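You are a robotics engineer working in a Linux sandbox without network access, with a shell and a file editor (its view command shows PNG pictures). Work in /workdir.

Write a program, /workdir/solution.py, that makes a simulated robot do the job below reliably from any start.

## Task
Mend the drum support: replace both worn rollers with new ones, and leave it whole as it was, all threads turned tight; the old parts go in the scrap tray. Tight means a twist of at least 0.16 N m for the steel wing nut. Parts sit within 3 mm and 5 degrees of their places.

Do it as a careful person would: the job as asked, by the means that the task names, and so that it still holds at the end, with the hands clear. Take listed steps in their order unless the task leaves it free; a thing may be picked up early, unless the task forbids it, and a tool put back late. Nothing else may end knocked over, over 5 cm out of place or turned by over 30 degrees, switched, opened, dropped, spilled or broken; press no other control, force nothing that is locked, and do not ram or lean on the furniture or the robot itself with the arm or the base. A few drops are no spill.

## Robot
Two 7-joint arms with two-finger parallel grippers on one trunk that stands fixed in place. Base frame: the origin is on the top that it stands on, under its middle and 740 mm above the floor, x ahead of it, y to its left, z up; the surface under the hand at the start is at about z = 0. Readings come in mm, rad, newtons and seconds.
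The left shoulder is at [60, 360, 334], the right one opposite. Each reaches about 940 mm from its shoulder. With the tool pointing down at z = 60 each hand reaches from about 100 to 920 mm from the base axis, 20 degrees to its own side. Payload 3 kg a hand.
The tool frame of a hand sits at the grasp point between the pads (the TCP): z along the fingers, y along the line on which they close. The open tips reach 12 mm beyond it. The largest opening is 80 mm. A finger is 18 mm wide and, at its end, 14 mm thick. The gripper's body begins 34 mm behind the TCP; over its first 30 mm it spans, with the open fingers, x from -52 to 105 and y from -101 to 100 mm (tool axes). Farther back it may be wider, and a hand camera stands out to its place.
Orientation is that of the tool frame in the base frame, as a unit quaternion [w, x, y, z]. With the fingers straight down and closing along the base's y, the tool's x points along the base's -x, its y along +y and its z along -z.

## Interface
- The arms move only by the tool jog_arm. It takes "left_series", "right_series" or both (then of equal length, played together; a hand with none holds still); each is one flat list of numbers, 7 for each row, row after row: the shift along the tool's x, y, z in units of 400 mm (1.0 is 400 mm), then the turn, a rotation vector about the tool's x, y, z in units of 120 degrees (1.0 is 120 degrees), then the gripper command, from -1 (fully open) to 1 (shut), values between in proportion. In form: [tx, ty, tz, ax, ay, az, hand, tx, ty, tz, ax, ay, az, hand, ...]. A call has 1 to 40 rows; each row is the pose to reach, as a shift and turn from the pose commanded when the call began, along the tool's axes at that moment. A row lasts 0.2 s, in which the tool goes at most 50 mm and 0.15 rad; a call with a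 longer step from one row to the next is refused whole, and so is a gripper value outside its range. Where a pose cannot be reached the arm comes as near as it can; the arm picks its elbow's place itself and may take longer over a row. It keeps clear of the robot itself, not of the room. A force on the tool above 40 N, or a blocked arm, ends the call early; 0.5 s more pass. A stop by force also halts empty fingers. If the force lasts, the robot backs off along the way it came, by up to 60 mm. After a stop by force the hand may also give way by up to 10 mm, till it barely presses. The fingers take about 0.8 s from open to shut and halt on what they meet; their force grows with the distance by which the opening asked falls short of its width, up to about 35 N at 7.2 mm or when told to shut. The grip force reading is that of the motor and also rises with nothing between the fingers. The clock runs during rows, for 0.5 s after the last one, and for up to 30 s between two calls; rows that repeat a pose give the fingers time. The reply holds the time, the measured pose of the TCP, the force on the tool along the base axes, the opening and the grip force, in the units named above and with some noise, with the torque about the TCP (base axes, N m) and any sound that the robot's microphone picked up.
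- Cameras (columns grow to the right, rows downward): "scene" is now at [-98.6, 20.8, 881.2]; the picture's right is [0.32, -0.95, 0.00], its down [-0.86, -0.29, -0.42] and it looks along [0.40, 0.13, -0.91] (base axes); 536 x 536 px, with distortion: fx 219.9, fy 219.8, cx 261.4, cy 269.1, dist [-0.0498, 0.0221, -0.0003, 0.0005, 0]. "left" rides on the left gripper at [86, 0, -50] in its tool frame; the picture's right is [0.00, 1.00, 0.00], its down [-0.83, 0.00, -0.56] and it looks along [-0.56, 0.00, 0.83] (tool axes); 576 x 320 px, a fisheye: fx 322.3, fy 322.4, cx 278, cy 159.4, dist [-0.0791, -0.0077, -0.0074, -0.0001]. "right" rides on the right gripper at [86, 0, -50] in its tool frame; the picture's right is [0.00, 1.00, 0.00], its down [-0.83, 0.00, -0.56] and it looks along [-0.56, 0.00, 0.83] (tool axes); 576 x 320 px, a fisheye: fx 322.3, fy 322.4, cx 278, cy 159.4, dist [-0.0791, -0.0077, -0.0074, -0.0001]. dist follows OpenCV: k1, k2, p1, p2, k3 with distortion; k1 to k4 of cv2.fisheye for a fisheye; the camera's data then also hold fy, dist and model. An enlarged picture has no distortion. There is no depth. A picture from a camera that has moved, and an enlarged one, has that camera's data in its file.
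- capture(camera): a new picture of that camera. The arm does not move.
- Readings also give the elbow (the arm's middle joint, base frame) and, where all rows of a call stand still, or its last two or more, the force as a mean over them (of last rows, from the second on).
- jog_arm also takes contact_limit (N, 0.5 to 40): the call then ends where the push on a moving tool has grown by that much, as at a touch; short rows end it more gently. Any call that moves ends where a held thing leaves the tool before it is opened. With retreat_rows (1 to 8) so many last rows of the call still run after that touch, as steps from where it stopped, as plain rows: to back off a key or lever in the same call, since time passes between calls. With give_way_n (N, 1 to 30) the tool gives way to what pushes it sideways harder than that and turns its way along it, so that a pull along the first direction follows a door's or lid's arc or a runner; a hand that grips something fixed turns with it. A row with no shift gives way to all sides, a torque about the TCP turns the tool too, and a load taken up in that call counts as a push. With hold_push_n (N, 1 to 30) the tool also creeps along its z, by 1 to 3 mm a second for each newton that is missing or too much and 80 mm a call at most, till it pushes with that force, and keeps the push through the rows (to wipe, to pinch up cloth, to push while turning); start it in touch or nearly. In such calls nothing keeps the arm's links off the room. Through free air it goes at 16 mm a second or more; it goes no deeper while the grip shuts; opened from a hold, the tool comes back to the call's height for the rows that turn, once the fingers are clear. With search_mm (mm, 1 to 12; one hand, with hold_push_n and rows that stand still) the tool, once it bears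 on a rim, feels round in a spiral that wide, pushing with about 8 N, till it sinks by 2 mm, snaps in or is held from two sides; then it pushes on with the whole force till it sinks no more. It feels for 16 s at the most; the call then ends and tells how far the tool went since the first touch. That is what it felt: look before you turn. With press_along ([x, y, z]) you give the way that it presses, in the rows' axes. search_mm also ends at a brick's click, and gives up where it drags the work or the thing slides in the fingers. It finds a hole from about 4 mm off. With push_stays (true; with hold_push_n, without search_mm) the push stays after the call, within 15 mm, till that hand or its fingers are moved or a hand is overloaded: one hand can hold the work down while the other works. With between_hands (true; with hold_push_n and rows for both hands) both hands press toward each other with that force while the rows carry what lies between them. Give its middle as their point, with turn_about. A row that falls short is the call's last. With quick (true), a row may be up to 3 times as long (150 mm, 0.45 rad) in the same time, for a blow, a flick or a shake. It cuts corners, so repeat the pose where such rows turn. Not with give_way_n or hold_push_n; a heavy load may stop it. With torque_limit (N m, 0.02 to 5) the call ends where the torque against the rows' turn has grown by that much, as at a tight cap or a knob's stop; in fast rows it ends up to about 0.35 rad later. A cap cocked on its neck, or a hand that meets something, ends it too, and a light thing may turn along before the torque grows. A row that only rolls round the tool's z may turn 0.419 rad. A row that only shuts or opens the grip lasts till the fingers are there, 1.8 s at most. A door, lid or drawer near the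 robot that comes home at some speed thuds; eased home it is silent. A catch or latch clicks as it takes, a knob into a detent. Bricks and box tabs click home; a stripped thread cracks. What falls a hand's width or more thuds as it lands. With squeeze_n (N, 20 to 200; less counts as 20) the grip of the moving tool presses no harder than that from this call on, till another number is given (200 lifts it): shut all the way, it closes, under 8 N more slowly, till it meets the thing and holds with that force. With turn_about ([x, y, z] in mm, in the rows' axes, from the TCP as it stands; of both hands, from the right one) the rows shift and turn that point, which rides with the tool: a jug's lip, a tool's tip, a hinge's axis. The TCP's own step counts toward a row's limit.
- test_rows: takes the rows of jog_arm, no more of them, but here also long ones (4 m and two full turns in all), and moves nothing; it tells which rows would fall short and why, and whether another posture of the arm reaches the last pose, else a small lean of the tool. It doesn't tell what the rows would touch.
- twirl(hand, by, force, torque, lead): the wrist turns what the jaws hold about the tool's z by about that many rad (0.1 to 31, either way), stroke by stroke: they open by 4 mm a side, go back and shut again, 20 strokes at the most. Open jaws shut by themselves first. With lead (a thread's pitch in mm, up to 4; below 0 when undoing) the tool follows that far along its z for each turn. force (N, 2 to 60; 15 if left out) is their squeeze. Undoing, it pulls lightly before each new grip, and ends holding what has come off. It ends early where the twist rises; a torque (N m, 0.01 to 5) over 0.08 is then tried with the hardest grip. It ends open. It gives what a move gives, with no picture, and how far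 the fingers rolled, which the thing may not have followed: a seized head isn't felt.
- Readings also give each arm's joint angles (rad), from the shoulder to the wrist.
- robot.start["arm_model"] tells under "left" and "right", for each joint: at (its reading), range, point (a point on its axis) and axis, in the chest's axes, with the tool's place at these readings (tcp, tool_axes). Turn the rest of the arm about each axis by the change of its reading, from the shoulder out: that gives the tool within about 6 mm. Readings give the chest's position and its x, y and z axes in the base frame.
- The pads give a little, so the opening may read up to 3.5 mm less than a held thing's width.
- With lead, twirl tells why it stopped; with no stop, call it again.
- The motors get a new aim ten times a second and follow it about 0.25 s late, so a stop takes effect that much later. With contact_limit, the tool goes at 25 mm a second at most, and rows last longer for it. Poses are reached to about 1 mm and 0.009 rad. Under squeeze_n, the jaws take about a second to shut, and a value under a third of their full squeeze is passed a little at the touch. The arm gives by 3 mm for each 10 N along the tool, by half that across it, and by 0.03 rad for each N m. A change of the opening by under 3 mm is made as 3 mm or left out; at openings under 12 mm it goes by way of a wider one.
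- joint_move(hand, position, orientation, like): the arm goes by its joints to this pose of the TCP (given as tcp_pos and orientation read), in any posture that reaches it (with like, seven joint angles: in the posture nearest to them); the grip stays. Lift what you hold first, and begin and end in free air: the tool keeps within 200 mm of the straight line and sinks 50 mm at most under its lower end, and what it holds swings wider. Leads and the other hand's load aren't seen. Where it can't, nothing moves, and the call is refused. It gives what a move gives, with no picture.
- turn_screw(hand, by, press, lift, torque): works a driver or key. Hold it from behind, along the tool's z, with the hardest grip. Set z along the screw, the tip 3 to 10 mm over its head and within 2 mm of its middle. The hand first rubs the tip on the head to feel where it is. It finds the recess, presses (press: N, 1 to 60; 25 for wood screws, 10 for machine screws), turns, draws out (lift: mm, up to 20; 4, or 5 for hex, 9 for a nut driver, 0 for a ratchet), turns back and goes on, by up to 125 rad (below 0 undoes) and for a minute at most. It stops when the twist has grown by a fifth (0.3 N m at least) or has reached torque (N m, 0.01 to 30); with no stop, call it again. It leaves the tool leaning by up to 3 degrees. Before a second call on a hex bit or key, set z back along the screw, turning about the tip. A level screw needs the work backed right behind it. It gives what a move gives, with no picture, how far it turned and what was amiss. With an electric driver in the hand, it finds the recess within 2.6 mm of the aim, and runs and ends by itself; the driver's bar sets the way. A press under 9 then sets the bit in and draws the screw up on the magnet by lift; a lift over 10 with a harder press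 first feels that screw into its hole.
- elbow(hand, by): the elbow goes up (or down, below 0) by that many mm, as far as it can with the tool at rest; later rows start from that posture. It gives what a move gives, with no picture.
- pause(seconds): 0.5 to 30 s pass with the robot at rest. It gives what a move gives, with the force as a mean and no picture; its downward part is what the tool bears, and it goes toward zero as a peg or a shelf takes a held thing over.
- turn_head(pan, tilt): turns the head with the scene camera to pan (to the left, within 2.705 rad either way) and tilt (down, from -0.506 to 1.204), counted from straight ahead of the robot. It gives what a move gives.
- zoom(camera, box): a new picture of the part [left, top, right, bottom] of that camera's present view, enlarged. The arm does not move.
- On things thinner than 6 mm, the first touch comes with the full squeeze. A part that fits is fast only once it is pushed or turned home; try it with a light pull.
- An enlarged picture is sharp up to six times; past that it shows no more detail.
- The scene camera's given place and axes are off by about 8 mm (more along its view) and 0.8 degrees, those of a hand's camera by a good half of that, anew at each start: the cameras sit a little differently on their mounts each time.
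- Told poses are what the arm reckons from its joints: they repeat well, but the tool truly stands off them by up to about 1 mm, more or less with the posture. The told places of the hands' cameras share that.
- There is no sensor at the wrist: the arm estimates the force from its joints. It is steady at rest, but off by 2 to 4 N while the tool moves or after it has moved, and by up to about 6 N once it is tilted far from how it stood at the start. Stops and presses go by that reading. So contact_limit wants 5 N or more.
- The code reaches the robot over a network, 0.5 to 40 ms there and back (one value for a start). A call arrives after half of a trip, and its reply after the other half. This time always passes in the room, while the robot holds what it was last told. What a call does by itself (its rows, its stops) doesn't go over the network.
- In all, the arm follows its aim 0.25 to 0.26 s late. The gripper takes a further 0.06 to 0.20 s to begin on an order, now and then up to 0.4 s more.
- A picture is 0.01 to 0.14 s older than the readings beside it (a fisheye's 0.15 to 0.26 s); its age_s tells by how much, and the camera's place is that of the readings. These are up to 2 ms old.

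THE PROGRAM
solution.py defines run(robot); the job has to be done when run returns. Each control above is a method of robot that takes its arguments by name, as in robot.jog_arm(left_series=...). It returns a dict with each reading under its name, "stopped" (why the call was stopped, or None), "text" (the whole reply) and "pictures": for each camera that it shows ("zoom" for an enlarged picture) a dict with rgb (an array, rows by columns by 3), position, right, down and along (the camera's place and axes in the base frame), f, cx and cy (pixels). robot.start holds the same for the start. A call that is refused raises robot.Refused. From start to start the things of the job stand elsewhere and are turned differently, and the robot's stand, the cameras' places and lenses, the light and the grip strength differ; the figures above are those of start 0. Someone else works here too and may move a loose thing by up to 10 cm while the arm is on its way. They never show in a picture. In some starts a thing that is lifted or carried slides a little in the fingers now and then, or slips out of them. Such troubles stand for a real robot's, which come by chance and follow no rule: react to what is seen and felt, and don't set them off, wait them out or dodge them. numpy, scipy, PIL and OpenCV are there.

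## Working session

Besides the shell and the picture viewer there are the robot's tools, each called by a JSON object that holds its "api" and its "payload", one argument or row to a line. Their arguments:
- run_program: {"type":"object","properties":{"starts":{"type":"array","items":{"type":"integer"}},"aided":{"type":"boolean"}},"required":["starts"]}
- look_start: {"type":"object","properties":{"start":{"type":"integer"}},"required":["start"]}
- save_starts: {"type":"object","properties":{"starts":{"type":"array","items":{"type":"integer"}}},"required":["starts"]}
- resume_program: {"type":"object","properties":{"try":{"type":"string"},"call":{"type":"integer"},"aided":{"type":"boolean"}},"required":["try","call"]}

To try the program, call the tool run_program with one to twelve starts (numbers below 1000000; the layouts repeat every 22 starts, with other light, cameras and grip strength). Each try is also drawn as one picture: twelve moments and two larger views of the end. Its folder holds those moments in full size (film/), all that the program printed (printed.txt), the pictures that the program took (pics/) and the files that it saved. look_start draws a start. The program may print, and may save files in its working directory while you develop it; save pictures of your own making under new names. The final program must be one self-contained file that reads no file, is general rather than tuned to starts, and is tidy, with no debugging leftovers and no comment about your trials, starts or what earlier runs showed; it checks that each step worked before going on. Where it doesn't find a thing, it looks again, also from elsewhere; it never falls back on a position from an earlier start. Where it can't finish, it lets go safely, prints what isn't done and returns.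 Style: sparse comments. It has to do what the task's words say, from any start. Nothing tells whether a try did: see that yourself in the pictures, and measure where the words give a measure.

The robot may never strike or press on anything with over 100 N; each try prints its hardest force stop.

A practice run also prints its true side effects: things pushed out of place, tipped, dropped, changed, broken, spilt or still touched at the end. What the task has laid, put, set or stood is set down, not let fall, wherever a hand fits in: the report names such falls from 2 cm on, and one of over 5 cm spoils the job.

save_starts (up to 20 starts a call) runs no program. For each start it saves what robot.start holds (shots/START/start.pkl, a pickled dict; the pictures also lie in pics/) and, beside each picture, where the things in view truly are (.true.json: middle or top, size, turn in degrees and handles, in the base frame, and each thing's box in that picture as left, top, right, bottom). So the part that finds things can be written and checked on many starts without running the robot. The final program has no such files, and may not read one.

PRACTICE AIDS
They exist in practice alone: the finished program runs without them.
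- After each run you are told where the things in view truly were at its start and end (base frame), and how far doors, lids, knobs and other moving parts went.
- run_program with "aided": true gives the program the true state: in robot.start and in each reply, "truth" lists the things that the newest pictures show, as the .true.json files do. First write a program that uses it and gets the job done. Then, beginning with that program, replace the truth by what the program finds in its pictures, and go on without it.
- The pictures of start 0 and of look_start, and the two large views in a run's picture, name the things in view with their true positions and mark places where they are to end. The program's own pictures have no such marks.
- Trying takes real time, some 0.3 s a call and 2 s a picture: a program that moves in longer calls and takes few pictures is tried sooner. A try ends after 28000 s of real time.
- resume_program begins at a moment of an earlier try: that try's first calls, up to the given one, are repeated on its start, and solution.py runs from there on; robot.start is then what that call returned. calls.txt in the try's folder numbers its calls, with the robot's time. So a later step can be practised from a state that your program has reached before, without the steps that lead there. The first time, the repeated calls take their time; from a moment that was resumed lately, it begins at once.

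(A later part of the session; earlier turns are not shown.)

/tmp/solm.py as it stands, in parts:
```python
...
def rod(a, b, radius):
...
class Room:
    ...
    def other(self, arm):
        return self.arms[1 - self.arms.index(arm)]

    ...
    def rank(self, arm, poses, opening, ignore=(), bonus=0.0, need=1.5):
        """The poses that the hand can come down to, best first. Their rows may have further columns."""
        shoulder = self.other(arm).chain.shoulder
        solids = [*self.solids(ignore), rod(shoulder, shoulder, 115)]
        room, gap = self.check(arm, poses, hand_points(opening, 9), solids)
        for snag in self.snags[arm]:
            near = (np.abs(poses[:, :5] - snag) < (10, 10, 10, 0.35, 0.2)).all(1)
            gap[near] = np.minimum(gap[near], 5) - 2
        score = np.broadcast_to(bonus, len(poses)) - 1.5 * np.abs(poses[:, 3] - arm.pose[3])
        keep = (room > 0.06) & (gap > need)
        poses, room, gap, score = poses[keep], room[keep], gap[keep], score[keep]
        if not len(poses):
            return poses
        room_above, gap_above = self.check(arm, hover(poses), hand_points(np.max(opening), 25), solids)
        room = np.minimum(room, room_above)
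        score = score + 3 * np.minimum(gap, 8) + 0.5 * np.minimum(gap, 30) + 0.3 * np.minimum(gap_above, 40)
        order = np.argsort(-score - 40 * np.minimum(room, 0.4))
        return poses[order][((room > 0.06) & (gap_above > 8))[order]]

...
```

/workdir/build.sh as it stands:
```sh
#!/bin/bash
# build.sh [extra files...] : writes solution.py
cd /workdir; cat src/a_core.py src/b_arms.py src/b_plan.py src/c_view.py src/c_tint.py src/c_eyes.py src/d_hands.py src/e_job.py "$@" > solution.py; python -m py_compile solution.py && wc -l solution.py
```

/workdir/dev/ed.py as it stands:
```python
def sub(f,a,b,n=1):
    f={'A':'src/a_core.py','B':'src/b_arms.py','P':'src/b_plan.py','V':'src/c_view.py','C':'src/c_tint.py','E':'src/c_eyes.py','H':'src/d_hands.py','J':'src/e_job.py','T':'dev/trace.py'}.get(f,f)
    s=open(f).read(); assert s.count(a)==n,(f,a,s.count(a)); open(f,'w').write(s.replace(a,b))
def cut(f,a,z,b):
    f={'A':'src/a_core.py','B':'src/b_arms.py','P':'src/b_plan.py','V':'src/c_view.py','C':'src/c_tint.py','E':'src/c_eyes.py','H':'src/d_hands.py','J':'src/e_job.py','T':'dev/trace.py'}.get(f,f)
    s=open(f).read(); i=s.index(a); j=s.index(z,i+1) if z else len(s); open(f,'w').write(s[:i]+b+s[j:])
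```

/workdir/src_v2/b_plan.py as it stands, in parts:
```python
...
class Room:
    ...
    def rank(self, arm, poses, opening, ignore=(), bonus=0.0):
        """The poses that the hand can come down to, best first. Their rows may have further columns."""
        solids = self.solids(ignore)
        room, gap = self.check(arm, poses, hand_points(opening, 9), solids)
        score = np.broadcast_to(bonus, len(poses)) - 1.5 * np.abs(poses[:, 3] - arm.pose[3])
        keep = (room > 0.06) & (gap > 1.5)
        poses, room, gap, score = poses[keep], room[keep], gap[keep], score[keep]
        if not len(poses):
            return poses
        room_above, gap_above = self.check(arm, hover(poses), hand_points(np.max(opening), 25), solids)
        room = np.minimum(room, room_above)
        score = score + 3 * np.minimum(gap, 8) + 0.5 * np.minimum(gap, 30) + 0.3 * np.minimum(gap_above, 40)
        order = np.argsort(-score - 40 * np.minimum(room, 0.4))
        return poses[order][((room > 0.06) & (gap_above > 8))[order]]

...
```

```bash
cd /workdir; PYTHONPATH=dev python - <<'EOF'
from ed import *
sub('P','''        shoulder = self.other(arm).chain.shoulder
        solids = [*self.solids(ignore), rod(shoulder, shoulder, 115)]
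''','''        solids = self.solids(ignore)
''')
EOF
./build.sh; sed -n 1,200p dev/mock2.py; cat dev/trace.py; cat dev/rep.py
```

```text
2140 solution.py
"""Planner-only runs: python dev/mock2.py first count [drop chance] ; seeds <22 are the real layouts."""
import sys,os,json,pickle,time,math,io,contextlib,traceback,collections
os.environ['OMP_NUM_THREADS']=os.environ['OPENBLAS_NUM_THREADS']='1'
sys.path.insert(0,'/workdir/dev')
import numpy as np, types
from scipy.spatial.transform import Rotation as Rot
S=types.ModuleType('S')
src=''.join(open(f'/workdir/src/{n}.py').read() for n in ['a_core','b_arms','b_plan','c_view','c_tint','c_eyes','d_hands','e_job'])
open('/tmp/solm.py','w').write(src); exec(compile(src,'/tmp/solm.py','exec'),S.__dict__)
UP=S.UP
def real(n):
    T=json.load(open(f'/workdir/shots/{n}/pics/000_scene.true.json'))['things']
    g=lambda name:[(np.array((t.get('centre') or t.get('top'))[:2]+[0.]),math.radians(t['yaw'])) for t in T if t['name']==name]
    return dict(support=g('tie bar')[0],tray=g('drum scrap')[0],leaflet=g('drum support leaflet')[0],new=[x[0] for x in g('new roller')])
_G={}
def hull(n):
    if n not in _G:
        st=pickle.load(open(f'/workdir/shots/{n}/start.pkl','rb')); v=S.View(st['pictures']['scene']); v.table=S.table_colour(v.rgb); _G[n]=S.table_top([v])
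    return _G[n].copy()
def world(seed):
    rng=np.random.default_rng(seed); seed=seed%22 if seed>=1100 else seed; base=seed if seed<22 else int(rng.choice([0,1,4,6,12,14,21,17])); L=real(base); ground=hull(base)
    def make(L):
        c,y=L['leaflet']
        return S.Support(*L['support']),S.Tray(*L['tray']),S.Leaflet(c-96.5*S.heading(y+np.pi/2),y)
    if seed>=22:
        c0,y0=L['support']
        for _ in range(5000):
            c,y=c0+np.r_[rng.normal(size=2)*15,0],y0+rng.normal()*0.05
            def moved(p,o): return c+S.spin(y-o['support'][1])@(p-o['support'][0])+np.r_[rng.normal(size=2)*25,0]
            o=[real(rng.integers(22)) for _ in range(4)]
            L=dict(support=(c,y),tray=(moved(o[0]['tray'][0],o[0]),y+rng.normal()*0.4),leaflet=(moved(o[1]['leaflet'][0],o[1]),y+rng.normal()*0.18),new=[moved(o[2]['new'][0],o[2]),moved(o[3]['new'][1],o[3])])
            if base in(12,21) or rng.random()<.15:
                L['tray']=(c-rng.uniform(230,330)*S.heading(y+rng.normal()*.3),y+rng.normal()*.4); L['new']=[c+rng.uniform(130,380)*S.heading(rng.uniform(-3.2,3.2)) for _ in 'ab']
            su,tr,le=make(L); tp=tr.centre+S.Tray.SHAPE.points@S.spin(tr.yaw).T; rp=[p+S.ring(29,15) for p in L['new']]; sp=su.centre+(S.outline(130,55,10)+(0,17,0))@S.spin(su.yaw).T
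            cl=S.clearance; trunk=S.trunk_solids()
            edge=lambda P:min(ground[S.flat_distance(ground,p).argmin(),3]-S.flat_distance(ground,p).min() for p in P[::3])
            if cl([le.solid()],sp)>30 and cl(su.solids()+[le.solid()]+trunk,tp)>30 and all(cl(su.solids()+[le.solid(),S.prism(tr.centre,0,40,(88,58),tr.yaw)]+trunk,r)>30 for r in rp) and np.linalg.norm(L['new'][0]-L['new'][1])>100 and edge(tp)>20 and all(edge(r)>30 for r in rp) and max(np.linalg.norm(p) for p in L['new']+[tr.centre])<800: break
    su,tr,le=make(L)
    things=su.solids()+[S.prism(tr.centre,0,40,(88,58),tr.yaw),le.solid()]+[S.prism(p,0,30,radius=29) for p in L['new']]+S.trunk_solids()
    ground[:,2]=np.clip(S.clearance(things,(ground[:,:3]*(1,1,0)+3*UP)[:,None])-8,0,ground[:,3])
    return base,su,tr,le,L['new'],ground,rng
class Robot:
    class Refused(Exception): pass
    def __init__(s,n):
        s.start=pickle.load(open(f'/workdir/shots/{n}/start.pkl','rb')); s.st={}; s.calls=0
        for h in ('left','right'):
            a=S.Arm(s,h); s.st[h]=dict(p=a.tcp,R=a.axes,w=80,hold=0,yaw=a.pose[3],chain=a.chain,q=a.joints)
    def reply(s,text=''):
        s.calls+=1; r=dict(stopped=None,text=text)
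        for h,a in s.st.items():
            q=Rot.from_matrix(a['R']).as_quat(); r.update({h+'_tcp_pos':a['p'].copy(),h+'_orientation':[q[3],*q[:3]],h+'_gripper_width':a['w'],h+'_joint angles':a['q']})
        return r
    def elbow(s,**k): return s.reply()
    test_rows=elbow
    def jog_arm(s,**k):
        h='left' if 'left_series' in k else 'right'; a=s.st[h]; rows=np.array(k[h+'_series']).reshape(-1,7); assert len(rows)<=40
        p0,R0=a['p'].copy(),a['R'].copy()
        for r in rows:
            p=p0+R0@r[:3]*400; R=R0@Rot.from_rotvec(r[3:6]*2*np.pi/3).as_matrix(); w=40*(1-r[6])
            rv=Rot.from_matrix(a['R'].T@R).as_rotvec(); assert np.linalg.norm(p-a['p'])<=50 and (np.linalg.norm(rv)<=.15 or (abs(rv[2])<.419 and np.linalg.norm(rv[:2])<.02)),(p-a['p'],rv)
            a['yaw']+=S.wrap(math.atan2(R[1,1],R[0,1])-math.pi/2-a['yaw']); a['p'],a['R']=p,R; a['w']=max(w,a['hold'])
        q,ok=a['chain'].joints_for(np.array([[*a['p'],a['yaw'],math.asin(a['R'][2,0])]])); a['q']=q[0]
        return s.reply('' if ok[0] else 'out of reach')
W=types.SimpleNamespace()
class Cams:
    def __init__(s,*a): s.first={None:None}; s.errors={}
    def capture(s,arm): return types.SimpleNamespace(arm=arm)
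    def zoom(s,arm,*a): return types.SimpleNamespace(arm=arm)
S.Cameras=Cams; E=S.Eyes; H=S.Hands
def chart(s):
    r=s.room; r.ground,r.support,r.tray,r.leaflet=W.ground,W.su,W.tr,W.le; s.rollers=W.new; return []
E.chart=chart; E.align=lambda s,su:None
E.overview=lambda s:[s.room.park(a) for a in s.room.arms]
S.locate=lambda *a:(1,W.su.centre,W.su.yaw)
S.calibrate=lambda sights,su:(W.su,np.zeros(6),1)
types.SimpleNamespace
class V:
    def __init__(s,arm): s.arm=arm
    def corrected(s,e): return s
Cams.capture=lambda s,arm:V(arm); Cams.zoom=lambda s,arm,*a:V(arm)
S.match=lambda *a,**k:[(1,S.spin(W.su.yaw),None)]
E.spot_tray=E.is_bare=E.spot=lambda *a:True
E.held=lambda *a:None
S.fit_edges=lambda *a,**k:(0,1); S.tinted=lambda *a:1
def settle(part):
    """The nearest stable way of lying on the table."""
    k=part.kind; a=part.axes; tilt=math.degrees(math.acos(np.clip(a[2,2],-1,1)))
    if k is S.BAR: goal=0 if tilt<88 else 126
    elif k is S.NUT: goal=0 if tilt<50 else 90 if 80<tilt<100 else 127
    else: goal=0 if min(tilt,180-tilt)<45 else 90
    if k is S.BAR: axes=S.spin(part.yaw)@S.rotation([math.radians(goal)*np.sign(a[2,1] or 1),0,0])
    else: axes=S.spin(math.atan2(a[1,2],a[0,2])+np.pi/2 if goal else part.yaw)@S.rotation([math.radians(goal),0,0])
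    c=part.centre; part.axes=axes; part.place=c-axes@k.shape.middle; part.place[2]-=part.points()[:,2].min()
def examine(s,views,part,centre,*a):
    p=S.copy.copy(W.true.pop(part,part))
    if p.post is None and p.points()[:,2].min()<10: settle(p)
    return 2,p.axes,p.place
E.examine=examine
E.guesses=lambda s,views,part:[W.true.get(part,part).centre]
def close_on(s,arm,part,pose,width,play):
    W.robot.st[arm.name]['hold']=width if play==2.5 else arm.opening-10; part.done=False
    arm.move(S.at_height(arm.pose,pose[2])); arm.grip(0)
H.close_on=close_on
def lower(arm,z): arm.move(S.at_height(arm.pose,z)); return 0
H.lower=staticmethod(lower)
_tip=H.tip_back
def tip(s,arm,bar):
    r=_tip(s,arm,bar)
    if r: bar.stand(bar.centre*(1,1,0),bar.yaw)
    return r
H.tip_back=tip
_turn=H.turn_nut
H.turn_nut=lambda s,arm,yaw,**k:_turn(s,arm,yaw,**k) and arm.load.place[2]>S.NUT.seat
_play=S.Arm.play
def play(s,poses,openings,**k):
    poses=np.array(poses,float); part=s.load; rng=W.rng
    if part and W.drops<W.most and not k and (poses[-1,2]>s.pose[2]+15 or np.linalg.norm(poses[-1,:2]-s.pose[:2])>60) and rng.random()<W.chance:
        W.drops+=1; n=rng.integers(len(poses))+1; _play(s,poses[:n],0); room=W.job.room; kind=part.kind
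        for i in range(2000):
            p=S.Part(kind,s.tcp*(1,1,0)+np.r_[rng.normal(size=2)*rng.choice([15,50,110]),0],rng.uniform(-3.2,3.2) if kind is not S.BAR else s.pose[3]+rng.normal()*.4)
            p.axes=p.axes@S.rotation([math.radians(rng.choice([0,0,126] if kind is S.BAR else [0,90,127] if kind is S.NUT else [0,0,90])),0,0]); settle(p)
            g=W.ground[S.flat_distance(W.ground,p.centre).argmin()]
            if S.clearance(room.solids([part])+room.trunk,p.points())>0 and g[3]>30 and not room.tray.holds(p.centre): break
        W.true[part]=p; W.last=(kind.name,np.round(p.centre).tolist(),round(math.degrees(math.acos(p.axes[2,2]))))
        print('DROP',*W.last); W.robot.st[s.name]['hold']=0
        return _play(s,poses[n-1:n],0)
    return _play(s,poses,openings,**k)
S.Arm.play=play
def one(seed,chance=0,most=1,verbose=False):
    base,W.su,W.tr,W.le,W.new,W.ground,W.rng=world(seed); W.robot=Robot(base); W.drops=0; W.chance=chance; W.most=most; W.true={}; W.last=None
    o=io.StringIO(); t=time.process_time(); res='OK'
    with contextlib.redirect_stdout(sys.stdout if verbose else o):
        W.job=job=S.Job(W.robot)
        try: job.work(); job.withdraw()
        except S.Trouble as e: res='FAIL '+str(e)
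        except Exception: res='CRASH '+traceback.format_exc()[-600:]
    L=[l for l in o.getvalue().split('\n') if l.startswith(('Setback','While')) and 'slipped' not in l]
    return f"{seed} base {base} {res} calls {W.robot.calls} {time.process_time()-t:.0f}s {job.worker and job.worker.name} {W.last or ''} {dict(collections.Counter(L)) or ''}"
if __name__=='__main__':
    a,n=int(sys.argv[1]),int(sys.argv[2]); ch=float(sys.argv[3]) if len(sys.argv)>3 else 0
    if n==1: print(one(a,ch,verbose=True)); print(W.su.centre,W.su.yaw,W.tr.centre,W.tr.yaw,W.le.foot,W.le.yaw,W.new)
    else:
        import multiprocessing as mp, functools
        with mp.Pool(2) as P:
            for r in P.imap(functools.partial(one,chance=ch),range(a,a+n)): print(r,flush=True)


# ================================================================ practice tracing
import json, pickle, time as _time
LOG, _STATE = [], {}
NAMES = {"wing nut": "steel wing nut", "tie bar": "tie bar", "sleeve": "spacer sleeve", "worn roller": "worn roller", "new roller": "new roller"}
_log = open('trace.txt', 'w')
def say(*a):
    print(*a, file=_log, flush=True)
def R(x, n=1):
    return np.round(np.asarray(x, float), n).tolist()

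class Spy:
    def __init__(self, robot):
        self._r, self.start, self.Refused, self.n, self.truth, self.pics = robot, robot.start, robot.Refused, 0, {}, 0
    def __getattr__(self, name):
        f = getattr(self._r, name)
        def call(**k):
            self.n += 1
            try:
                r = f(**k)
            except self.Refused as e:
                say('  REFUSED', self.n, name, e); raise
            if r.get('truth'): self.truth = r['truth']
            elif r.get('pictures'): self.truth = []
            if r.get('stopped') and not ("on the row's line" in r['stopped'] or 'torque grew' in r['stopped']): say('  stop', self.n, r['stopped'][:150])
            if name == 'test_rows' and 'fall short' in r['text']: say('  test', self.n, r['text'][:160])
            for line in r.get('text', '').split('\n'):
                if any(w in line for w in ('sound', 'heard', 'thud', 'crack', 'click')): say('  SOUND', self.n, line[:120])
            if 'torque_limit' in k and r.get('stopped'): say('  torque', r['left_wrist_torque'][2], r['right_wrist_torque'][2], r['stopped'][:18])
            return r
        return call

def truth_of(kind, near):
    T = [t for t in (SPY.truth or []) if t['name'] == NAMES[kind.name] and 'centre' in t]
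    return min(T, key=lambda t: np.linalg.norm(np.array(t['centre']) - near), default=None)

def versus(part):
    t = truth_of(part.kind, part.centre)
    own = f"{R(part.centre)} tilt {math.degrees(math.acos(min(1, part.axes[2, 2]))):.0f}"
    return own + (f" err {R(part.centre - t['centre'])} true tilt {t['tilt']}" if t else '')

def wrap_method(cls, name, after):
    f = cls.__dict__[name]; static = isinstance(f, staticmethod); f = f.__func__ if static else f
    def g(*a, **k):
        r = f(*a, **k); after(r, *a, **k); return r
    setattr(cls, name, staticmethod(g) if static else g)

def wrap_function(name, after):
    f = globals()[name]
    def g(*a, **k):
        r = f(*a, **k); after(r, *a, **k); return r
    globals()[name] = g

def _view(r, self, picture, arm):
    if 'SPY' in globals() and hasattr(self, 'first'):
        LOG.append(dict(n=SPY.n, arm=arm and arm.name, tcp=arm and arm.tcp.tolist(), axes=arm and arm.axes.tolist(), width=arm and arm.width, error=self.errors.get(arm, np.zeros(6)).tolist(), truth=SPY.truth))
        json.dump(LOG, open('log.json', 'w'))
wrap_method(Cameras, 'view', _view)
wrap_function('locate', lambda r, views, sw, *a: say('  locate', sw[0][0], round(r[0], 2), R(r[1][:2], 0), round(math.degrees(r[2]))))
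wrap_function('calibrate', lambda r, *a: say('  calibrate', SPY.n, R(r[0].centre), R(r[1][:3]), R(np.degrees(r[1][3:]), 2), round(r[2], 2)))
wrap_function('match', lambda r, *a, **k: _STATE.update(score=round(r[0][0], 2)))
wrap_function('tinted', lambda r, *a, **k: _STATE.update(tint=round(float(r), 2)))
wrap_function('fit_edges', lambda r, *a, **k: _STATE.update(edges=round(r[1], 2)))
wrap_method(Eyes, 'gauge', lambda r, s, arm: say('  nut yaws', R(np.degrees(wrap(np.array(r) - arm.support.yaw, PI)))))
wrap_method(Eyes, 'spot_tray', lambda r, s, *a: say('  tray', SPY.n, r, _STATE.get('score'), R(s.room.tray.centre[:2]), round(math.degrees(s.room.tray.yaw), 1)))
wrap_method(Eyes, 'spot', lambda r, s, arm, part, play: say('  spot', SPY.n, r, _STATE['score'], _STATE['tint'], versus(part)))
wrap_method(Eyes, 'held', lambda r, s, arm: say('  held', SPY.n, _STATE['score'], R((arm.load.place - arm.aim) @ spin(arm.pose[3]) + UP * arm.load.kind.grip), versus(arm.load)))
wrap_method(Eyes, 'is_bare', lambda r, *a: r or say('  NOT BARE', SPY.n))
wrap_method(Eyes, 'whole', lambda r, *a: say('  whole', SPY.n, r, _STATE['edges'], _STATE['tint']))
wrap_method(Eyes, 'examine', lambda r, s, views, part, c, play, pitch: say('  examine', SPY.n, len(views), R(c, 0), 'credit', round(r[0], 2), R(r[2] + r[1] @ part.kind.shape.middle, 0), 'tilt', round(math.degrees(math.acos(min(1, r[1][2, 2]))))))
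wrap_method(Eyes, 'inspect', lambda r, s, part, *a: say('  inspect', SPY.n, r, versus(part), 'post', part.post))
wrap_method(Hands, 'lower', lambda r, arm, z: say('  lower', SPY.n, round(r, 1)))
wrap_method(Hands, 'close_on', lambda r, s, arm, part, pose, *a: say('  closed', SPY.n, arm.name, R(pose, 2), arm.width))
wrap_method(Hands, 'screw_on', lambda r, s, arm, nut, post: say('  tight at', SPY.n, round(nut.place[2], 2)))
_print, _run = print, run
def print(*a, **k):
    if 'file' in k: return _print(*a, **k)
    say(SPY.n, *a)
    if a[0] != 'Next:': _print(SPY.n, *a)
def run(robot):
    global SPY
    SPY = Spy(robot)
    return (globals().get('experiment') or _run)(SPY)
import sys,json,re,glob,os,numpy as np
def report(run,verbose=False):
    T=open(run+'/trace.txt').read().split('\n'); out=[]; lows={}
    def low(k,v): lows[k]=min(lows.get(k,9),v)
    for t in T:
        w=t.split()
        if not w: continue
        if w[0]=='spot' and w[2]=='True': low('spot',float(w[3]))
        elif w[0]=='held': low('held',float(w[2]))
        elif w[0]=='tray' and w[2]=='True': low('tray',float(w[3]))
        elif w[0]=='whole' and w[2]=='True': low('whole',float(w[3]))
        elif w[0]=='calibrate': low('cal',float(w[-1]))
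        elif w[0]=='lower':
            if abs(float(w[2]))>2.0: out.append(t)
        elif w[0]=='tight':
            if not 80.4<float(w[-1])<81.3: out.append(t)
        elif w[0] in('locate','closed','nut','torque') or 'Next:' in t and not re.search('find|stand',t) or 'it sank' in t or 'is mended' in t: pass
        elif w[0]=='examine' and not verbose: pass
        else: out.append(t)
    moved=[]
    if os.path.exists(run+'/log.json'):
        first={}
        for l in json.load(open(run+'/log.json')):
            for t in l['truth'] or []:
                if t['name'] in('scrap tray','drum support leaflet','idler pulley') and 'centre' in t:
                    c=np.array(t['centre']); f=first.setdefault(t['name'],c)
                    if np.linalg.norm(c-f)>2.5: moved.append((l['n'],t['name'],(c-f).tolist())); first[t['name']]=c
    print('==',run,lows,'MOVED '+str(moved) if moved else '')
    for t in out: print('   ',t.strip()[:170])
if __name__=='__main__':
    for p in sys.argv[1:]:
        if p!='-v':
            for run in sorted(glob.glob(f'runs/{p}*'),key=lambda r:(r[:8],int(r.split('start')[1]))): report(run,'-v' in sys.argv)
```

```bash
cd /workdir; cat src/c_view.py src/c_tint.py
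```

```text
# ---------------------------------------------------------------- pictures

class View:
    """A picture with its camera, and with the pose and opening of the hand that carried it."""

    def __init__(self, picture, tcp=np.zeros(3), tool=np.eye(3), opening=None):
        self.rgb = np.ascontiguousarray(picture["rgb"])
        self.position = np.array(picture["position"], float)
        self.axes = np.column_stack([picture["right"], picture["down"], picture["along"]])
        self.focus = np.array([picture["f"], picture.get("fy", picture["f"])])
        self.middle = np.array([picture["cx"], picture["cy"]])
        self.model, self.dist = picture.get("model"), picture.get("dist")
        self.tcp, self.tool = np.array(tcp), np.array(tool)
        self.hand = [] if opening is None else [placed(hand_solid(opening), tcp, tool)]
        self.cache = {}

    def corrected(self, error):
        """The same picture, with the camera shifted and turned along the tool's axes."""
        view = copy.copy(self)
        view.position = self.position + self.tool @ error[:3]
        view.axes = rotation(self.tool @ error[3:]) @ self.axes
        return view

    def project(self, points):
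        x, y, z = np.moveaxis((points - self.position) @ self.axes, -1, 0)
        k = self.dist
        if self.model == "fisheye":
            r = np.hypot(x, y) + 1e-9
            t = np.minimum(np.arctan2(r, z), 1.35)
            scale = t * (1 + t ** 2 * (k[0] + t ** 2 * (k[1] + t ** 2 * (k[2] + t ** 2 * k[3])))) / r
        else:
            scale = 1 / np.maximum(z, 1e-3)
            if self.model == "radial":
                r2 = np.minimum((x * x + y * y) * scale ** 2, 9)
                scale = scale * (1 + r2 * (k[0] + r2 * (k[1] + r2 * k[4])))
        return np.stack([x * scale, y * scale], -1) * self.focus + self.middle

    def shows(self, points, solids=(), start=3.0):
        """Which of the points are in the picture and not behind the hand or a solid."""
        pixels = self.project(points)
        seen = ((pixels > 3) & (pixels < np.array(self.rgb.shape[1::-1]) - 4)).all(-1)
        for solid in (*self.hand, *solids):
            near = points[seen]
            if len(near):
                far = min(np.linalg.norm(near - self.position, axis=1).max() - 45, 320)
                probe = near[0] + unit(self.position - near[0]) * np.arange(0, far, 10)[:, None]
                steps = np.arange(start, far, 3.0)
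                close = np.interp(steps, np.arange(0, far, 10), solid(probe)) < np.linalg.norm(near - near[0], axis=1).max() + 15
                if close.any():
                    seen[seen] = unblocked(solid, near, self.position, steps[close])
        return seen

    def scale(self, point):
        """Pixels to the mm at that point."""
        return self.focus[0] / np.linalg.norm(point - self.position)

    def toward(self, point, radius, pitch):
        """A small plain view aimed at the point, with pitch mm to a pixel; and the places that its pixels show."""
        along = unit(point - self.position)
        right = unit(np.cross(self.axes[:, 1], along))
        down, marks = np.cross(along, right), span(radius, pitch)
        plane = point + marks[:, None, None] * down + marks[:, None] * right
        smooth = cv2.GaussianBlur(self.rgb, (0, 0), max(0.1, 0.4 * pitch * self.scale(point)))
        rgb = cv2.remap(smooth, self.project(plane).astype(np.float32), None, cv2.INTER_LINEAR, borderMode=cv2.BORDER_REPLICATE)
        return View(dict(rgb=rgb, position=self.position, right=right, down=down, along=along, cx=len(marks) // 2,
                         cy=len(marks) // 2, f=np.linalg.norm(point - self.position) / pitch)), plane

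    def normals(self, points, tangents):
        """Pixels of edge points, and the directions across the edges there."""
        pixels = self.project(points)
        return pixels, unit(self.project(points + 0.1 * tangents) - pixels)[..., ::-1] * (1, -1)

    def gradients(self, blur):
        """The colour structure tensor, scaled so that a step reads as the square of its log contrast."""
        blur = 0.7 * 1.5 ** max(0, round(math.log(blur / 0.7, 1.5)))
        if blur not in self.cache:
            image = cv2.GaussianBlur(np.log(self.rgb.astype(np.float32) + 12), (0, 0), blur)
            gy, gx = np.gradient(image * np.float32(2.5 * math.hypot(blur, 0.8)), axis=(0, 1))
            self.cache[blur] = np.dstack([gx * gx, gx * gy, gy * gy]).reshape(*image.shape, 3).mean(-1)
        return self.cache[blur]


def sample(image, pixels):
    flat = pixels.reshape(-1, 2).astype(np.float32)
    values = cv2.remap(image, np.resize(flat, (len(flat) // 1024 + 1, 1024, 2)), None, cv2.INTER_LINEAR)
    return values.reshape(-1, *image.shape[2:])[:len(flat)].reshape(pixels.shape[:-1] + image.shape[2:])


def edge_response(tensor, normals):
    """The contrast across edges with these normals, and from 0 to 1 how much each looks like an edge."""
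    x, y = normals[..., 0], normals[..., 1]
    across = np.maximum(tensor[..., 0] * x * x + 2 * tensor[..., 1] * x * y + tensor[..., 2] * y * y, 0)
    along = np.maximum(tensor[..., 0] + tensor[..., 2] - across, 0)
    return np.sqrt(across), across / (across + 5 * along + 0.08 ** 2)


# ---------------------------------------------------------------- laying shapes on the edges in pictures

def edge_maps(view, point, radius, pitch, solids):
    """A small view toward the point, and for eight directions how near each of its pixels is to such an edge."""
    small, plane = view.toward(point, radius, pitch)
    tensor = small.gradients(0.7)
    pixels = grid(*[np.arange(len(plane))] * 2)[:, ::-1].reshape(*plane.shape[:2], 2)
    seen = view.shows(plane[::3, ::3].reshape(-1, 3), solids, start=16).reshape(plane[::3, ::3].shape[:2])
    seen = cv2.resize(seen.astype(np.uint8), plane.shape[:2], interpolation=cv2.INTER_NEAREST) > 0
    maps = []
    for normal in heading(np.arange(8) * PI / 8)[:, :2]:
        size, sure = edge_response(tensor, normal)
        size = size.astype(np.float32)
        ridge = (size >= sample(size, pixels + normal)) & (size >= sample(size, pixels - normal))
        near = cv2.GaussianBlur(cv2.dilate((sure * ridge).astype(np.float32), np.ones((3, 3))), (0, 0), 0.9)
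        maps.append(np.where(seen, near - 0.5 * cv2.GaussianBlur(near, (0, 0), 5), 0.2))
    return small, np.array(maps, np.float32)


def search(views, shape, turns, centre, shifts, pitch, solids=()):
    """How well the shape matches with each of the turns and its middle at each of the shifts from centre."""
    scores = np.zeros((len(turns), len(shifts)))
    rows = np.vstack([shifts.T, np.ones(len(shifts))]).astype(np.float32)
    for view in views:
        small, maps = edge_maps(view, centre, 1.15 * shape.radius + np.linalg.norm(shifts, axis=1).max(), pitch, solids)
        points, seen = shape.edges((view.position - centre) @ turns + shape.middle)
        points = centre + (points - shape.middle) @ turns.swapaxes(1, 2)
        pixels, normals = small.normals(points, shape.tangents @ turns.swapaxes(1, 2))
        layers = np.round(np.arctan2(normals[..., 1], normals[..., 0]) * 8 / PI).astype(np.int32) % 8
        slopes = np.stack([small.project(points + step) - pixels for step in np.eye(3)] + [pixels + 0.5], -1).astype(np.float32)
        side = maps.shape[1]
        for i in range(len(turns)):
            u, v = np.clip(slopes[i, seen[i]].swapaxes(0, 1) @ rows, 0, side - 1).astype(np.int32)
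            scores[i] += maps.take((layers[i, seen[i], None] * side + v) * side + u).sum(0) / (seen[i].sum() + 10)
    lowest = centre[2] + shifts[:, 2] + (turns[:, 2] @ (shape.points - shape.middle).T).min(1)[:, None]
    return scores / len(views) - 0.04 * np.maximum(-lowest - 4, 0)  # nothing lies below the table top


def seen_edges(view, shape, axes, place, solids):
    """The edge points of a shape that the view shows, and their tangents, in the shape's own frame."""
    points, seen = (value[0] for value in shape.edges((view.position - place)[None] @ axes))
    seen[seen] = view.shows(place + points[seen] @ axes.T, solids)
    return points[seen], shape.tangents[seen]


def nearest_edges(view, points, tangents, reach):
    """For each point: its pixel, its normal, how far along that the picture has an edge, and how surely."""
    pixels, normals = view.normals(points, tangents)
    length = max(reach * view.scale(points.mean(0)), 1.5)
    steps = np.linspace(-1, 1, 25)
    trail = pixels[:, None] + normals[:, None] * length * steps[:, None]
    size, sure = edge_response(sample(view.gradients(length / 7), trail), normals[:, None])
    before, here, after = size[:, :-2], size[:, 1:-1], size[:, 2:]
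    sure = sure[:, 1:-1] * ((here >= before) & (here > after))
    best = np.arange(len(points)), (sure * here ** 0.3 * np.exp(-2 * steps[1:-1] ** 2)).argmax(1)
    peak = (after - before)[best] / np.maximum(2 * (2 * here - before - after)[best], 1e-9)
    return pixels, normals, length * (steps[1:-1][best[1]] + np.clip(peak, -1, 1) / 12), sure[best]


def fit_edges(sightings, spread, reaches, solids=(), start=None):
    """Find the parameters that lay shapes on the edges in pictures, and a score from 0 to 1.

    sightings(parameters) lists (view, shape, axes, place); the parameters are 0, give or take spread.
    """
    spread = np.array(spread, float)
    found = np.zeros(len(spread)) if start is None else start
    for reach in reaches:
        nudged = [sightings(found + 0.001 * step) for step in np.diag(spread)]
        slopes, errors, weights = [], [], []
        for i, (view, shape, axes, place) in enumerate(sightings(found)):
            points, tangents = seen_edges(view, shape, axes, place, solids)
            if len(points) < 5:
                continue
            world = place + points @ axes.T
            pixels, normals, error, sure = nearest_edges(view, world, tangents @ axes.T, reach)
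            moved = np.array([other.project(at + points @ turned.T) for other, _, turned, at in (each[i] for each in nudged)])
            slopes.append(((moved - pixels) * normals).sum(-1).T / 0.001 / view.scale(world.mean(0)))
            errors.append(error / view.scale(world.mean(0)))
            weights.append(sure)
        if not slopes:
            return found, 0.0
        slopes, errors, weights = np.vstack(slopes), np.concatenate(errors), np.concatenate(weights)
        step = np.zeros(len(spread))
        for tolerance in (0.8, 0.5, 0.3, 0.2):
            weighted = slopes.T * weights / ((errors - slopes @ step) ** 2 + (tolerance * reach) ** 2) / 4
            step = np.linalg.solve(weighted @ slopes + np.eye(len(step)), weighted @ errors - found / spread)
        found = found + step * spread
    miss = (errors - slopes @ step) / (0.5 * reaches[-1])
    return found, float((weights * np.exp(-miss ** 2)).sum() / (len(miss) + 20))


def match(views, shape, turns, centre, shifts, spread, solids=(), pitch=1.0, tries=3, frame=np.eye(3), finest=1.0):
    """Search for a shape and refine the best matches. A list of (score, axes, place), best first.

    spread is the play of its middle and of its turn along the frame's axes.
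    """
    scores = search(views, shape, turns, centre, shifts, pitch, solids)
    results = []
    for _ in range(tries):
        i, j = np.unravel_index(scores.argmax(), scores.shape)
        alike = np.linalg.norm(turns - turns[i], axis=(1, 2)) < 0.55
        scores[np.ix_(alike, np.linalg.norm(shifts - shifts[j], axis=1) < 5 * pitch)] = -1

        def sightings(change):
            axes = rotation(frame @ change[3:]) @ turns[i]
            place = centre + shifts[j] + frame @ change[:3] - axes @ shape.middle
            return [(view, shape, axes, place) for view in views]
        change, score = fit_edges(sightings, spread, np.geomspace(3 * pitch, finest, 5), solids)
        results.append((score, *sightings(change)[0][2:]))
        if scores.max() < 0:
            break
    return sorted(results, key=lambda result: -result[0])


def calibrate(sights, support):
    """From views of the support's ends, each (view, post): where it stands, the camera's error, and a score."""
    stack = stack_shape()
    spread = np.array([20, 20, 0.05, 6, 6, 6, 0.008, 0.008, 0.008])

    def sightings(found):
        true = Support(support.centre[:2] + found[:2], support.yaw + found[2])
        return [(view.corrected(found[3:]), stack, spin(true.yaw + PI * (1 - post)), true.post(post)) for view, post in sights]

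    def apparent(view, axes, place):
        return (place + stack.middle - view.position) @ view.axes
    seen = []
    for view, _, axes, place in sightings(np.zeros(9)):
        shifts = grid(span(30, 2.5), span(30, 2.5), [0]) + grid([0], [0], span(12, 6))[:, None] @ view.axes.T
        turns = spin(span(0.1, 0.05)) @ axes
        _, axes, place = match([view], stack, turns, place + stack.middle, shifts.reshape(-1, 3), [5, 5, 5, 0.01, 0.01, 0.05], pitch=1.3)[0]
        seen.append(apparent(view, axes, place))

    def misses(found):
        now = [apparent(view, axes, place) for view, _, axes, place in sightings(found)]
        return np.concatenate([((np.array(now) - seen) * (1, 1, 0.5)).ravel(), found / spread])
    first = least_squares(misses, np.zeros(9), loss="soft_l1", x_scale=spread).x
    found, score = fit_edges(sightings, spread, (2.5, 2, 1.5, 1.2, 1.2), start=first)
    return Support(support.centre[:2] + found[:2], support.yaw + found[2]), found[3:], score


def any_turns(kind):
    """Turns that cover every way in which a small part can lie."""
    count = 130
    z = 1 - (np.arange(count) + 0.5) / count * (1 if kind.round else 2)
    angles = np.column_stack([np.arange(count) * 2.39996, np.arccos(z), np.zeros(count)])
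    turns = Rotation.from_euler("ZYZ", angles).as_matrix()
    return turns if kind.round else (turns[:, None] @ spin(np.arange(9) * PI / 9)).reshape(-1, 3, 3)


# ---------------------------------------------------------------- finding things by their colours

# Bounds on log red/green, log blue/green and log green, each counted from the table's own.
TINTS = dict(table=[(-0.1, 0.075), (-0.12, 0.11), (-9, 9)], brown=[(0.19, 0.48), (-0.25, 0.09), (-1.3, 0.45)],
             brass=[(0.03, 0.6), (-9, -0.3), (-9, 9)], black=[(0.03, 0.3), (0.0, 0.4), (-9, -0.65)],
             cream=[(0.08, 0.24), (0.02, 0.2), (0.0, 9)], blue=[(-9, 0.03), (0.3, 9), (-9, 9)],
             red=[(0.5, 9), (-9, 9), (-9, 9)], steel=[(0.03, 0.22), (0.09, 0.33), (-0.9, 9)],
             paper=[(0.06, 0.26), (0.05, 0.3), (-0.25, 9)])


def chroma(rgb):
    red, green, blue = np.moveaxis(np.log(cv2.GaussianBlur(rgb.astype(np.float32), (0, 0), 0.8) + 4), -1, 0)
    return np.dstack([red - green, blue - green, green])


def table_colour(rgb, share=0.02):
    """The chroma of the green table top, if it fills that share of the picture."""
    colours = chroma(rgb).reshape(-1, 3)
    red, blue, light = colours.T
    green = (red + blue < -0.19) & (red > -0.3) & (red < 0.16) & (blue < -0.07) & (light > 3.5)
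    for _ in range(3):
        if green.mean() < 0.01:
            return None
        table = np.median(colours[green], 0)
        green = (np.hypot(red - table[0], blue - table[1]) < 0.08) & (light > 3.5)
    return table if green.mean() > share and table[0] + table[1] < -0.15 else None


def tint(view, name):
    """From 0 to 1, how much each pixel has that tint; with a leading minus, how much it lacks it."""
    if name not in view.cache:
        if name[0] == "-":
            view.cache[name] = 1 - tint(view, name[1:])
        else:
            colours, (low, high) = chroma(view.rgb) - view.table, np.transpose(TINTS[name])
            margin = (np.minimum(colours - low, high - colours) / (0.05, 0.06, 0.2)).min(-1)
            view.cache[name] = np.clip(0.5 + margin, 0, 1).astype(np.float32)
    return view.cache[name]


def tint_at(views, name, points):
    return np.max([sample(tint(view, name), view.project(points)) for view in views], 0)


def rate(views, swatches, places, yaws):
    """How well swatches, each a tint and its points, fit at each of the places with each of the yaws."""
    turns = spin(yaws).swapaxes(1, 2)
    return np.mean([tint_at(views, name, places[:, None, None] + points @ turns).mean(-1) for name, points in swatches], 0)


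def locate(views, swatches, places, yaws):
    """The best fit of the swatches near any of the places and yaws: score, place and yaw."""
    yaws = np.array(yaws, float)
    if len(places) > 1500:
        places = places[np.argsort(-rate(views, swatches[:1], places, yaws[:1])[:, 0])[:1500]]
    for pitch in (4, 2, 1, 0):
        scores = rate(views, swatches, places, yaws)
        weights = np.exp((scores - scores.max()) / 0.004) if pitch < 2 else scores == scores.max()
        i, j = np.unravel_index(scores.argmax(), scores.shape)
        weights = weights * (flat_distance(places, places[i]) < 15)[:, None] * (np.abs(yaws - yaws[j]) < 0.2)
        place, yaw = np.average(places, 0, weights.sum(1)), np.average(yaws, 0, weights.sum(0))
        places = place + grid(span(3, 1), span(3, 1), [0]) * pitch
        yaws = yaw + span(3 if len(yaws) > 1 else 0, 1) * pitch * 0.008
    return scores.max(), place, yaw


def ring(radius, z, count=12):
    return heading(np.arange(count) * 2 * PI / count) * radius + UP * z


def outline(x, y, z):
    return np.vstack([grid(np.linspace(-x, x, 9)[1:-1], [-y, y], [z]), grid([-x, x], np.linspace(-y, y, 7)[1:-1], [z])])


SUPPORT_SWATCHES = [
    ("blue", grid([-6, 6], [0], [88])), ("blue", grid(np.linspace(-70, 70, 8), [-8, 8], [81])),
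    ("-blue", grid(np.linspace(-70, 70, 8), [-21, 21], [81])), ("red", ring(6, 56, 4) + (0, 45, 0)),
    ("brown", np.vstack([ring(22, 50)[[2, 3, 4, 8, 9, 10]] + (x, 0, 0) for x in (-HALF_SPAN, HALF_SPAN)])),
    ("-table", outline(124, 49, PLATE_TOP) + (0, 17, 0)), ("table", outline(138, 63, 10) + (0, 17, 0))]
TRAY_SWATCHES = [("red", ring(25, 20, 6)), ("red", outline(83, 53, Tray.RIM)), ("-red", outline(93, 63, Tray.RIM))]
ROLLER_SWATCHES = [("black", ring(25, 22)), ("cream", ring(11, 29)), ("table", ring(40, 15))]
LEAFLET_SWATCHES = [
    ("-table", ring(5, 5, 3)), ("paper", on_sheet(np.linspace(-190, 190, 9), [6])),
    ("paper", on_sheet([-203, 203], np.linspace(15, 285, 6))), ("table", on_sheet(np.linspace(-190, 190, 9), [0]) - (0, 10, 0)),
    ("table", on_sheet([-222, 222], np.linspace(0, 120, 5))), ("paper", on_sheet(np.linspace(-150, 150, 4), [60, 130, 200, 280]))]


def table_top(views):
    """Rows of x, y, bare radius and distance from the table's edge, for places on the table."""
    xs, ys = np.arange(-200, 900, 4.0), np.arange(-800, 800, 4.0)
    plane = grid(xs, ys, [0]).reshape(len(xs), len(ys), 3)
    bare = (cv2.GaussianBlur(tint_at(views, "table", plane), (0, 0), 1) > 0.5).astype(np.uint8)
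    count, labels, sizes, _ = cv2.connectedComponentsWithStats(cv2.morphologyEx(bare, cv2.MORPH_OPEN, np.ones((5, 5))))
    if count < 2:
        raise Trouble("the table is not to be seen")
    bare = (labels == 1 + sizes[1:, 4].argmax()).astype(np.uint8)
    hull = cv2.fillConvexPoly(np.zeros_like(bare), cv2.convexHull(cv2.findNonZero(bare)), 1)
    hull[[0, -1]] = hull[:, [0, -1]] = 0
    rooms = [4 * cv2.distanceTransform(mask, cv2.DIST_L2, 5) for mask in (bare, hull)]
    ground = np.dstack([plane[..., :2], *rooms])[::4, ::4].reshape(-1, 4)
    return ground[ground[:, 3] > 0]


def evidence(view, kind, known):
    """Where the picture has the tint of that kind, leaving out the known things, each given by its points."""
    image = tint(view, kind.tint).copy()
    if kind.tint == "steel":
        xx, xy, yy = np.moveaxis(cv2.GaussianBlur(view.gradients(0.7), (0, 0), 4), -1, 0)
        corners = np.sqrt(np.maximum((xx + yy) / 2 - np.hypot((xx - yy) / 2, xy), 0))
        image *= corners / (corners + 0.05)
    for points in known:
        if ((points - view.position) @ view.axes[:, 2]).min() > 20:
            hull = cv2.convexHull(view.project(points).clip(-2000, 2000).round().astype(np.int32))
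            cv2.fillConvexPoly(image, hull, 0)
            cv2.polylines(image, [hull], True, 0, 4)
    return image


def tinted(views, kind, axes, place, solids):
    """The share of a part in that pose that shows the tint of its kind."""
    points = place + kind.shape.core() @ axes.T
    values = np.concatenate([sample(tint(view, kind.tint), view.project(points))[view.shows(points, solids)] for view in views])
    return values.sum() / (len(values) + 1)


def suspects(views, kind, places, known, solids):
    """Of the places, those where the views show something of that kind's tint; likeliest first."""
    size = 2.5 if kind.lean else 1.0
    probes = np.vstack([np.eye(3), -np.eye(3), np.zeros(3)]) * (4, 4, 3) * size
    votes = np.array([sample(evidence(view, kind, known), view.project(places[:, None] + probes)).mean(1) for view in views])
    total, found = votes.sum(0), []
    while len(found) < 60 and total.max() > 0.1:
        i = total.argmax()
        total[np.linalg.norm(places - places[i], axis=1) < 14 * size] = 0
        seen = np.array([view.shows(places[i, None], solids, start=14)[0] for view in views])
        found.append((np.sqrt(votes[seen, i]).sum() / (seen.sum() + 0.7) + 0.1 * (places[i, 2] < 24), i))
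    return [(score, places[i]) for score, i in sorted(found, reverse=True) if score > 0.3]


def lie_of_bar(views, start, known):
    """The middle, yaw and pitch of the line near start along which the views show the tie bar's blue."""
    images = [cv2.GaussianBlur(evidence(view, BAR, known), (0, 0), 5 * view.scale(start)) - 0.3 for view in views]
    random = np.random.default_rng(0)
    best, spread = np.array([*start, 0, 0]), np.array([60, 60, 25, 2, 0.3])
    for _ in range(14):
        guesses = best + spread * random.normal(size=(4000, 5))
        along = heading(guesses[:, 3]) * np.cos(guesses[:, 4:]) + UP * np.sin(guesses[:, 4:])
        points = guesses[:, None, :3] + along[:, None] * np.linspace(-108, 108, 19)[:, None]
        scores = sum(sample(image, view.project(points)) for view, image in zip(views, images)).sum(1)
        guesses = guesses[np.argsort(np.maximum(-points[..., 2].min(1), 0) - scores)[:40]]
        best, misses = guesses[0], guesses - guesses[0]
        misses[:, 3] = wrap(misses[:, 3], PI)
        spread = 1.3 * np.sqrt((misses ** 2).mean(0))
    return best[:3], best[3], best[4]
```

```bash
cd /workdir; time python dev/mock2.py 0 22; ./build.sh dev/trace.py
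```

```text
0 base 0 OK calls 436 18s left  
1 base 1 OK calls 437 12s left  
2 base 2 OK calls 435 18s left  
3 base 3 OK calls 436 13s left  
4 base 4 OK calls 436 18s left  
5 base 5 OK calls 439 15s left  
6 base 6 OK calls 437 12s left  
7 base 7 OK calls 435 12s left  
8 base 8 OK calls 435 19s left  
9 base 9 OK calls 436 21s left  
10 base 10 OK calls 435 15s left  
11 base 11 OK calls 436 19s left  
12 base 12 OK calls 452 11s right  
13 base 13 OK calls 436 13s left  
14 base 14 OK calls 447 15s right  
15 base 15 OK calls 434 19s left  
16 base 16 OK calls 436 17s left  
17 base 17 OK calls 437 13s left  
18 base 18 OK calls 436 20s left  
19 base 19 OK calls 436 13s left  
20 base 20 OK calls 436 19s left  
21 base 21 OK calls 441 12s right  
2224 solution.py
real	2m58.503s
user	5m27.842s
sys	0m17.925s
```

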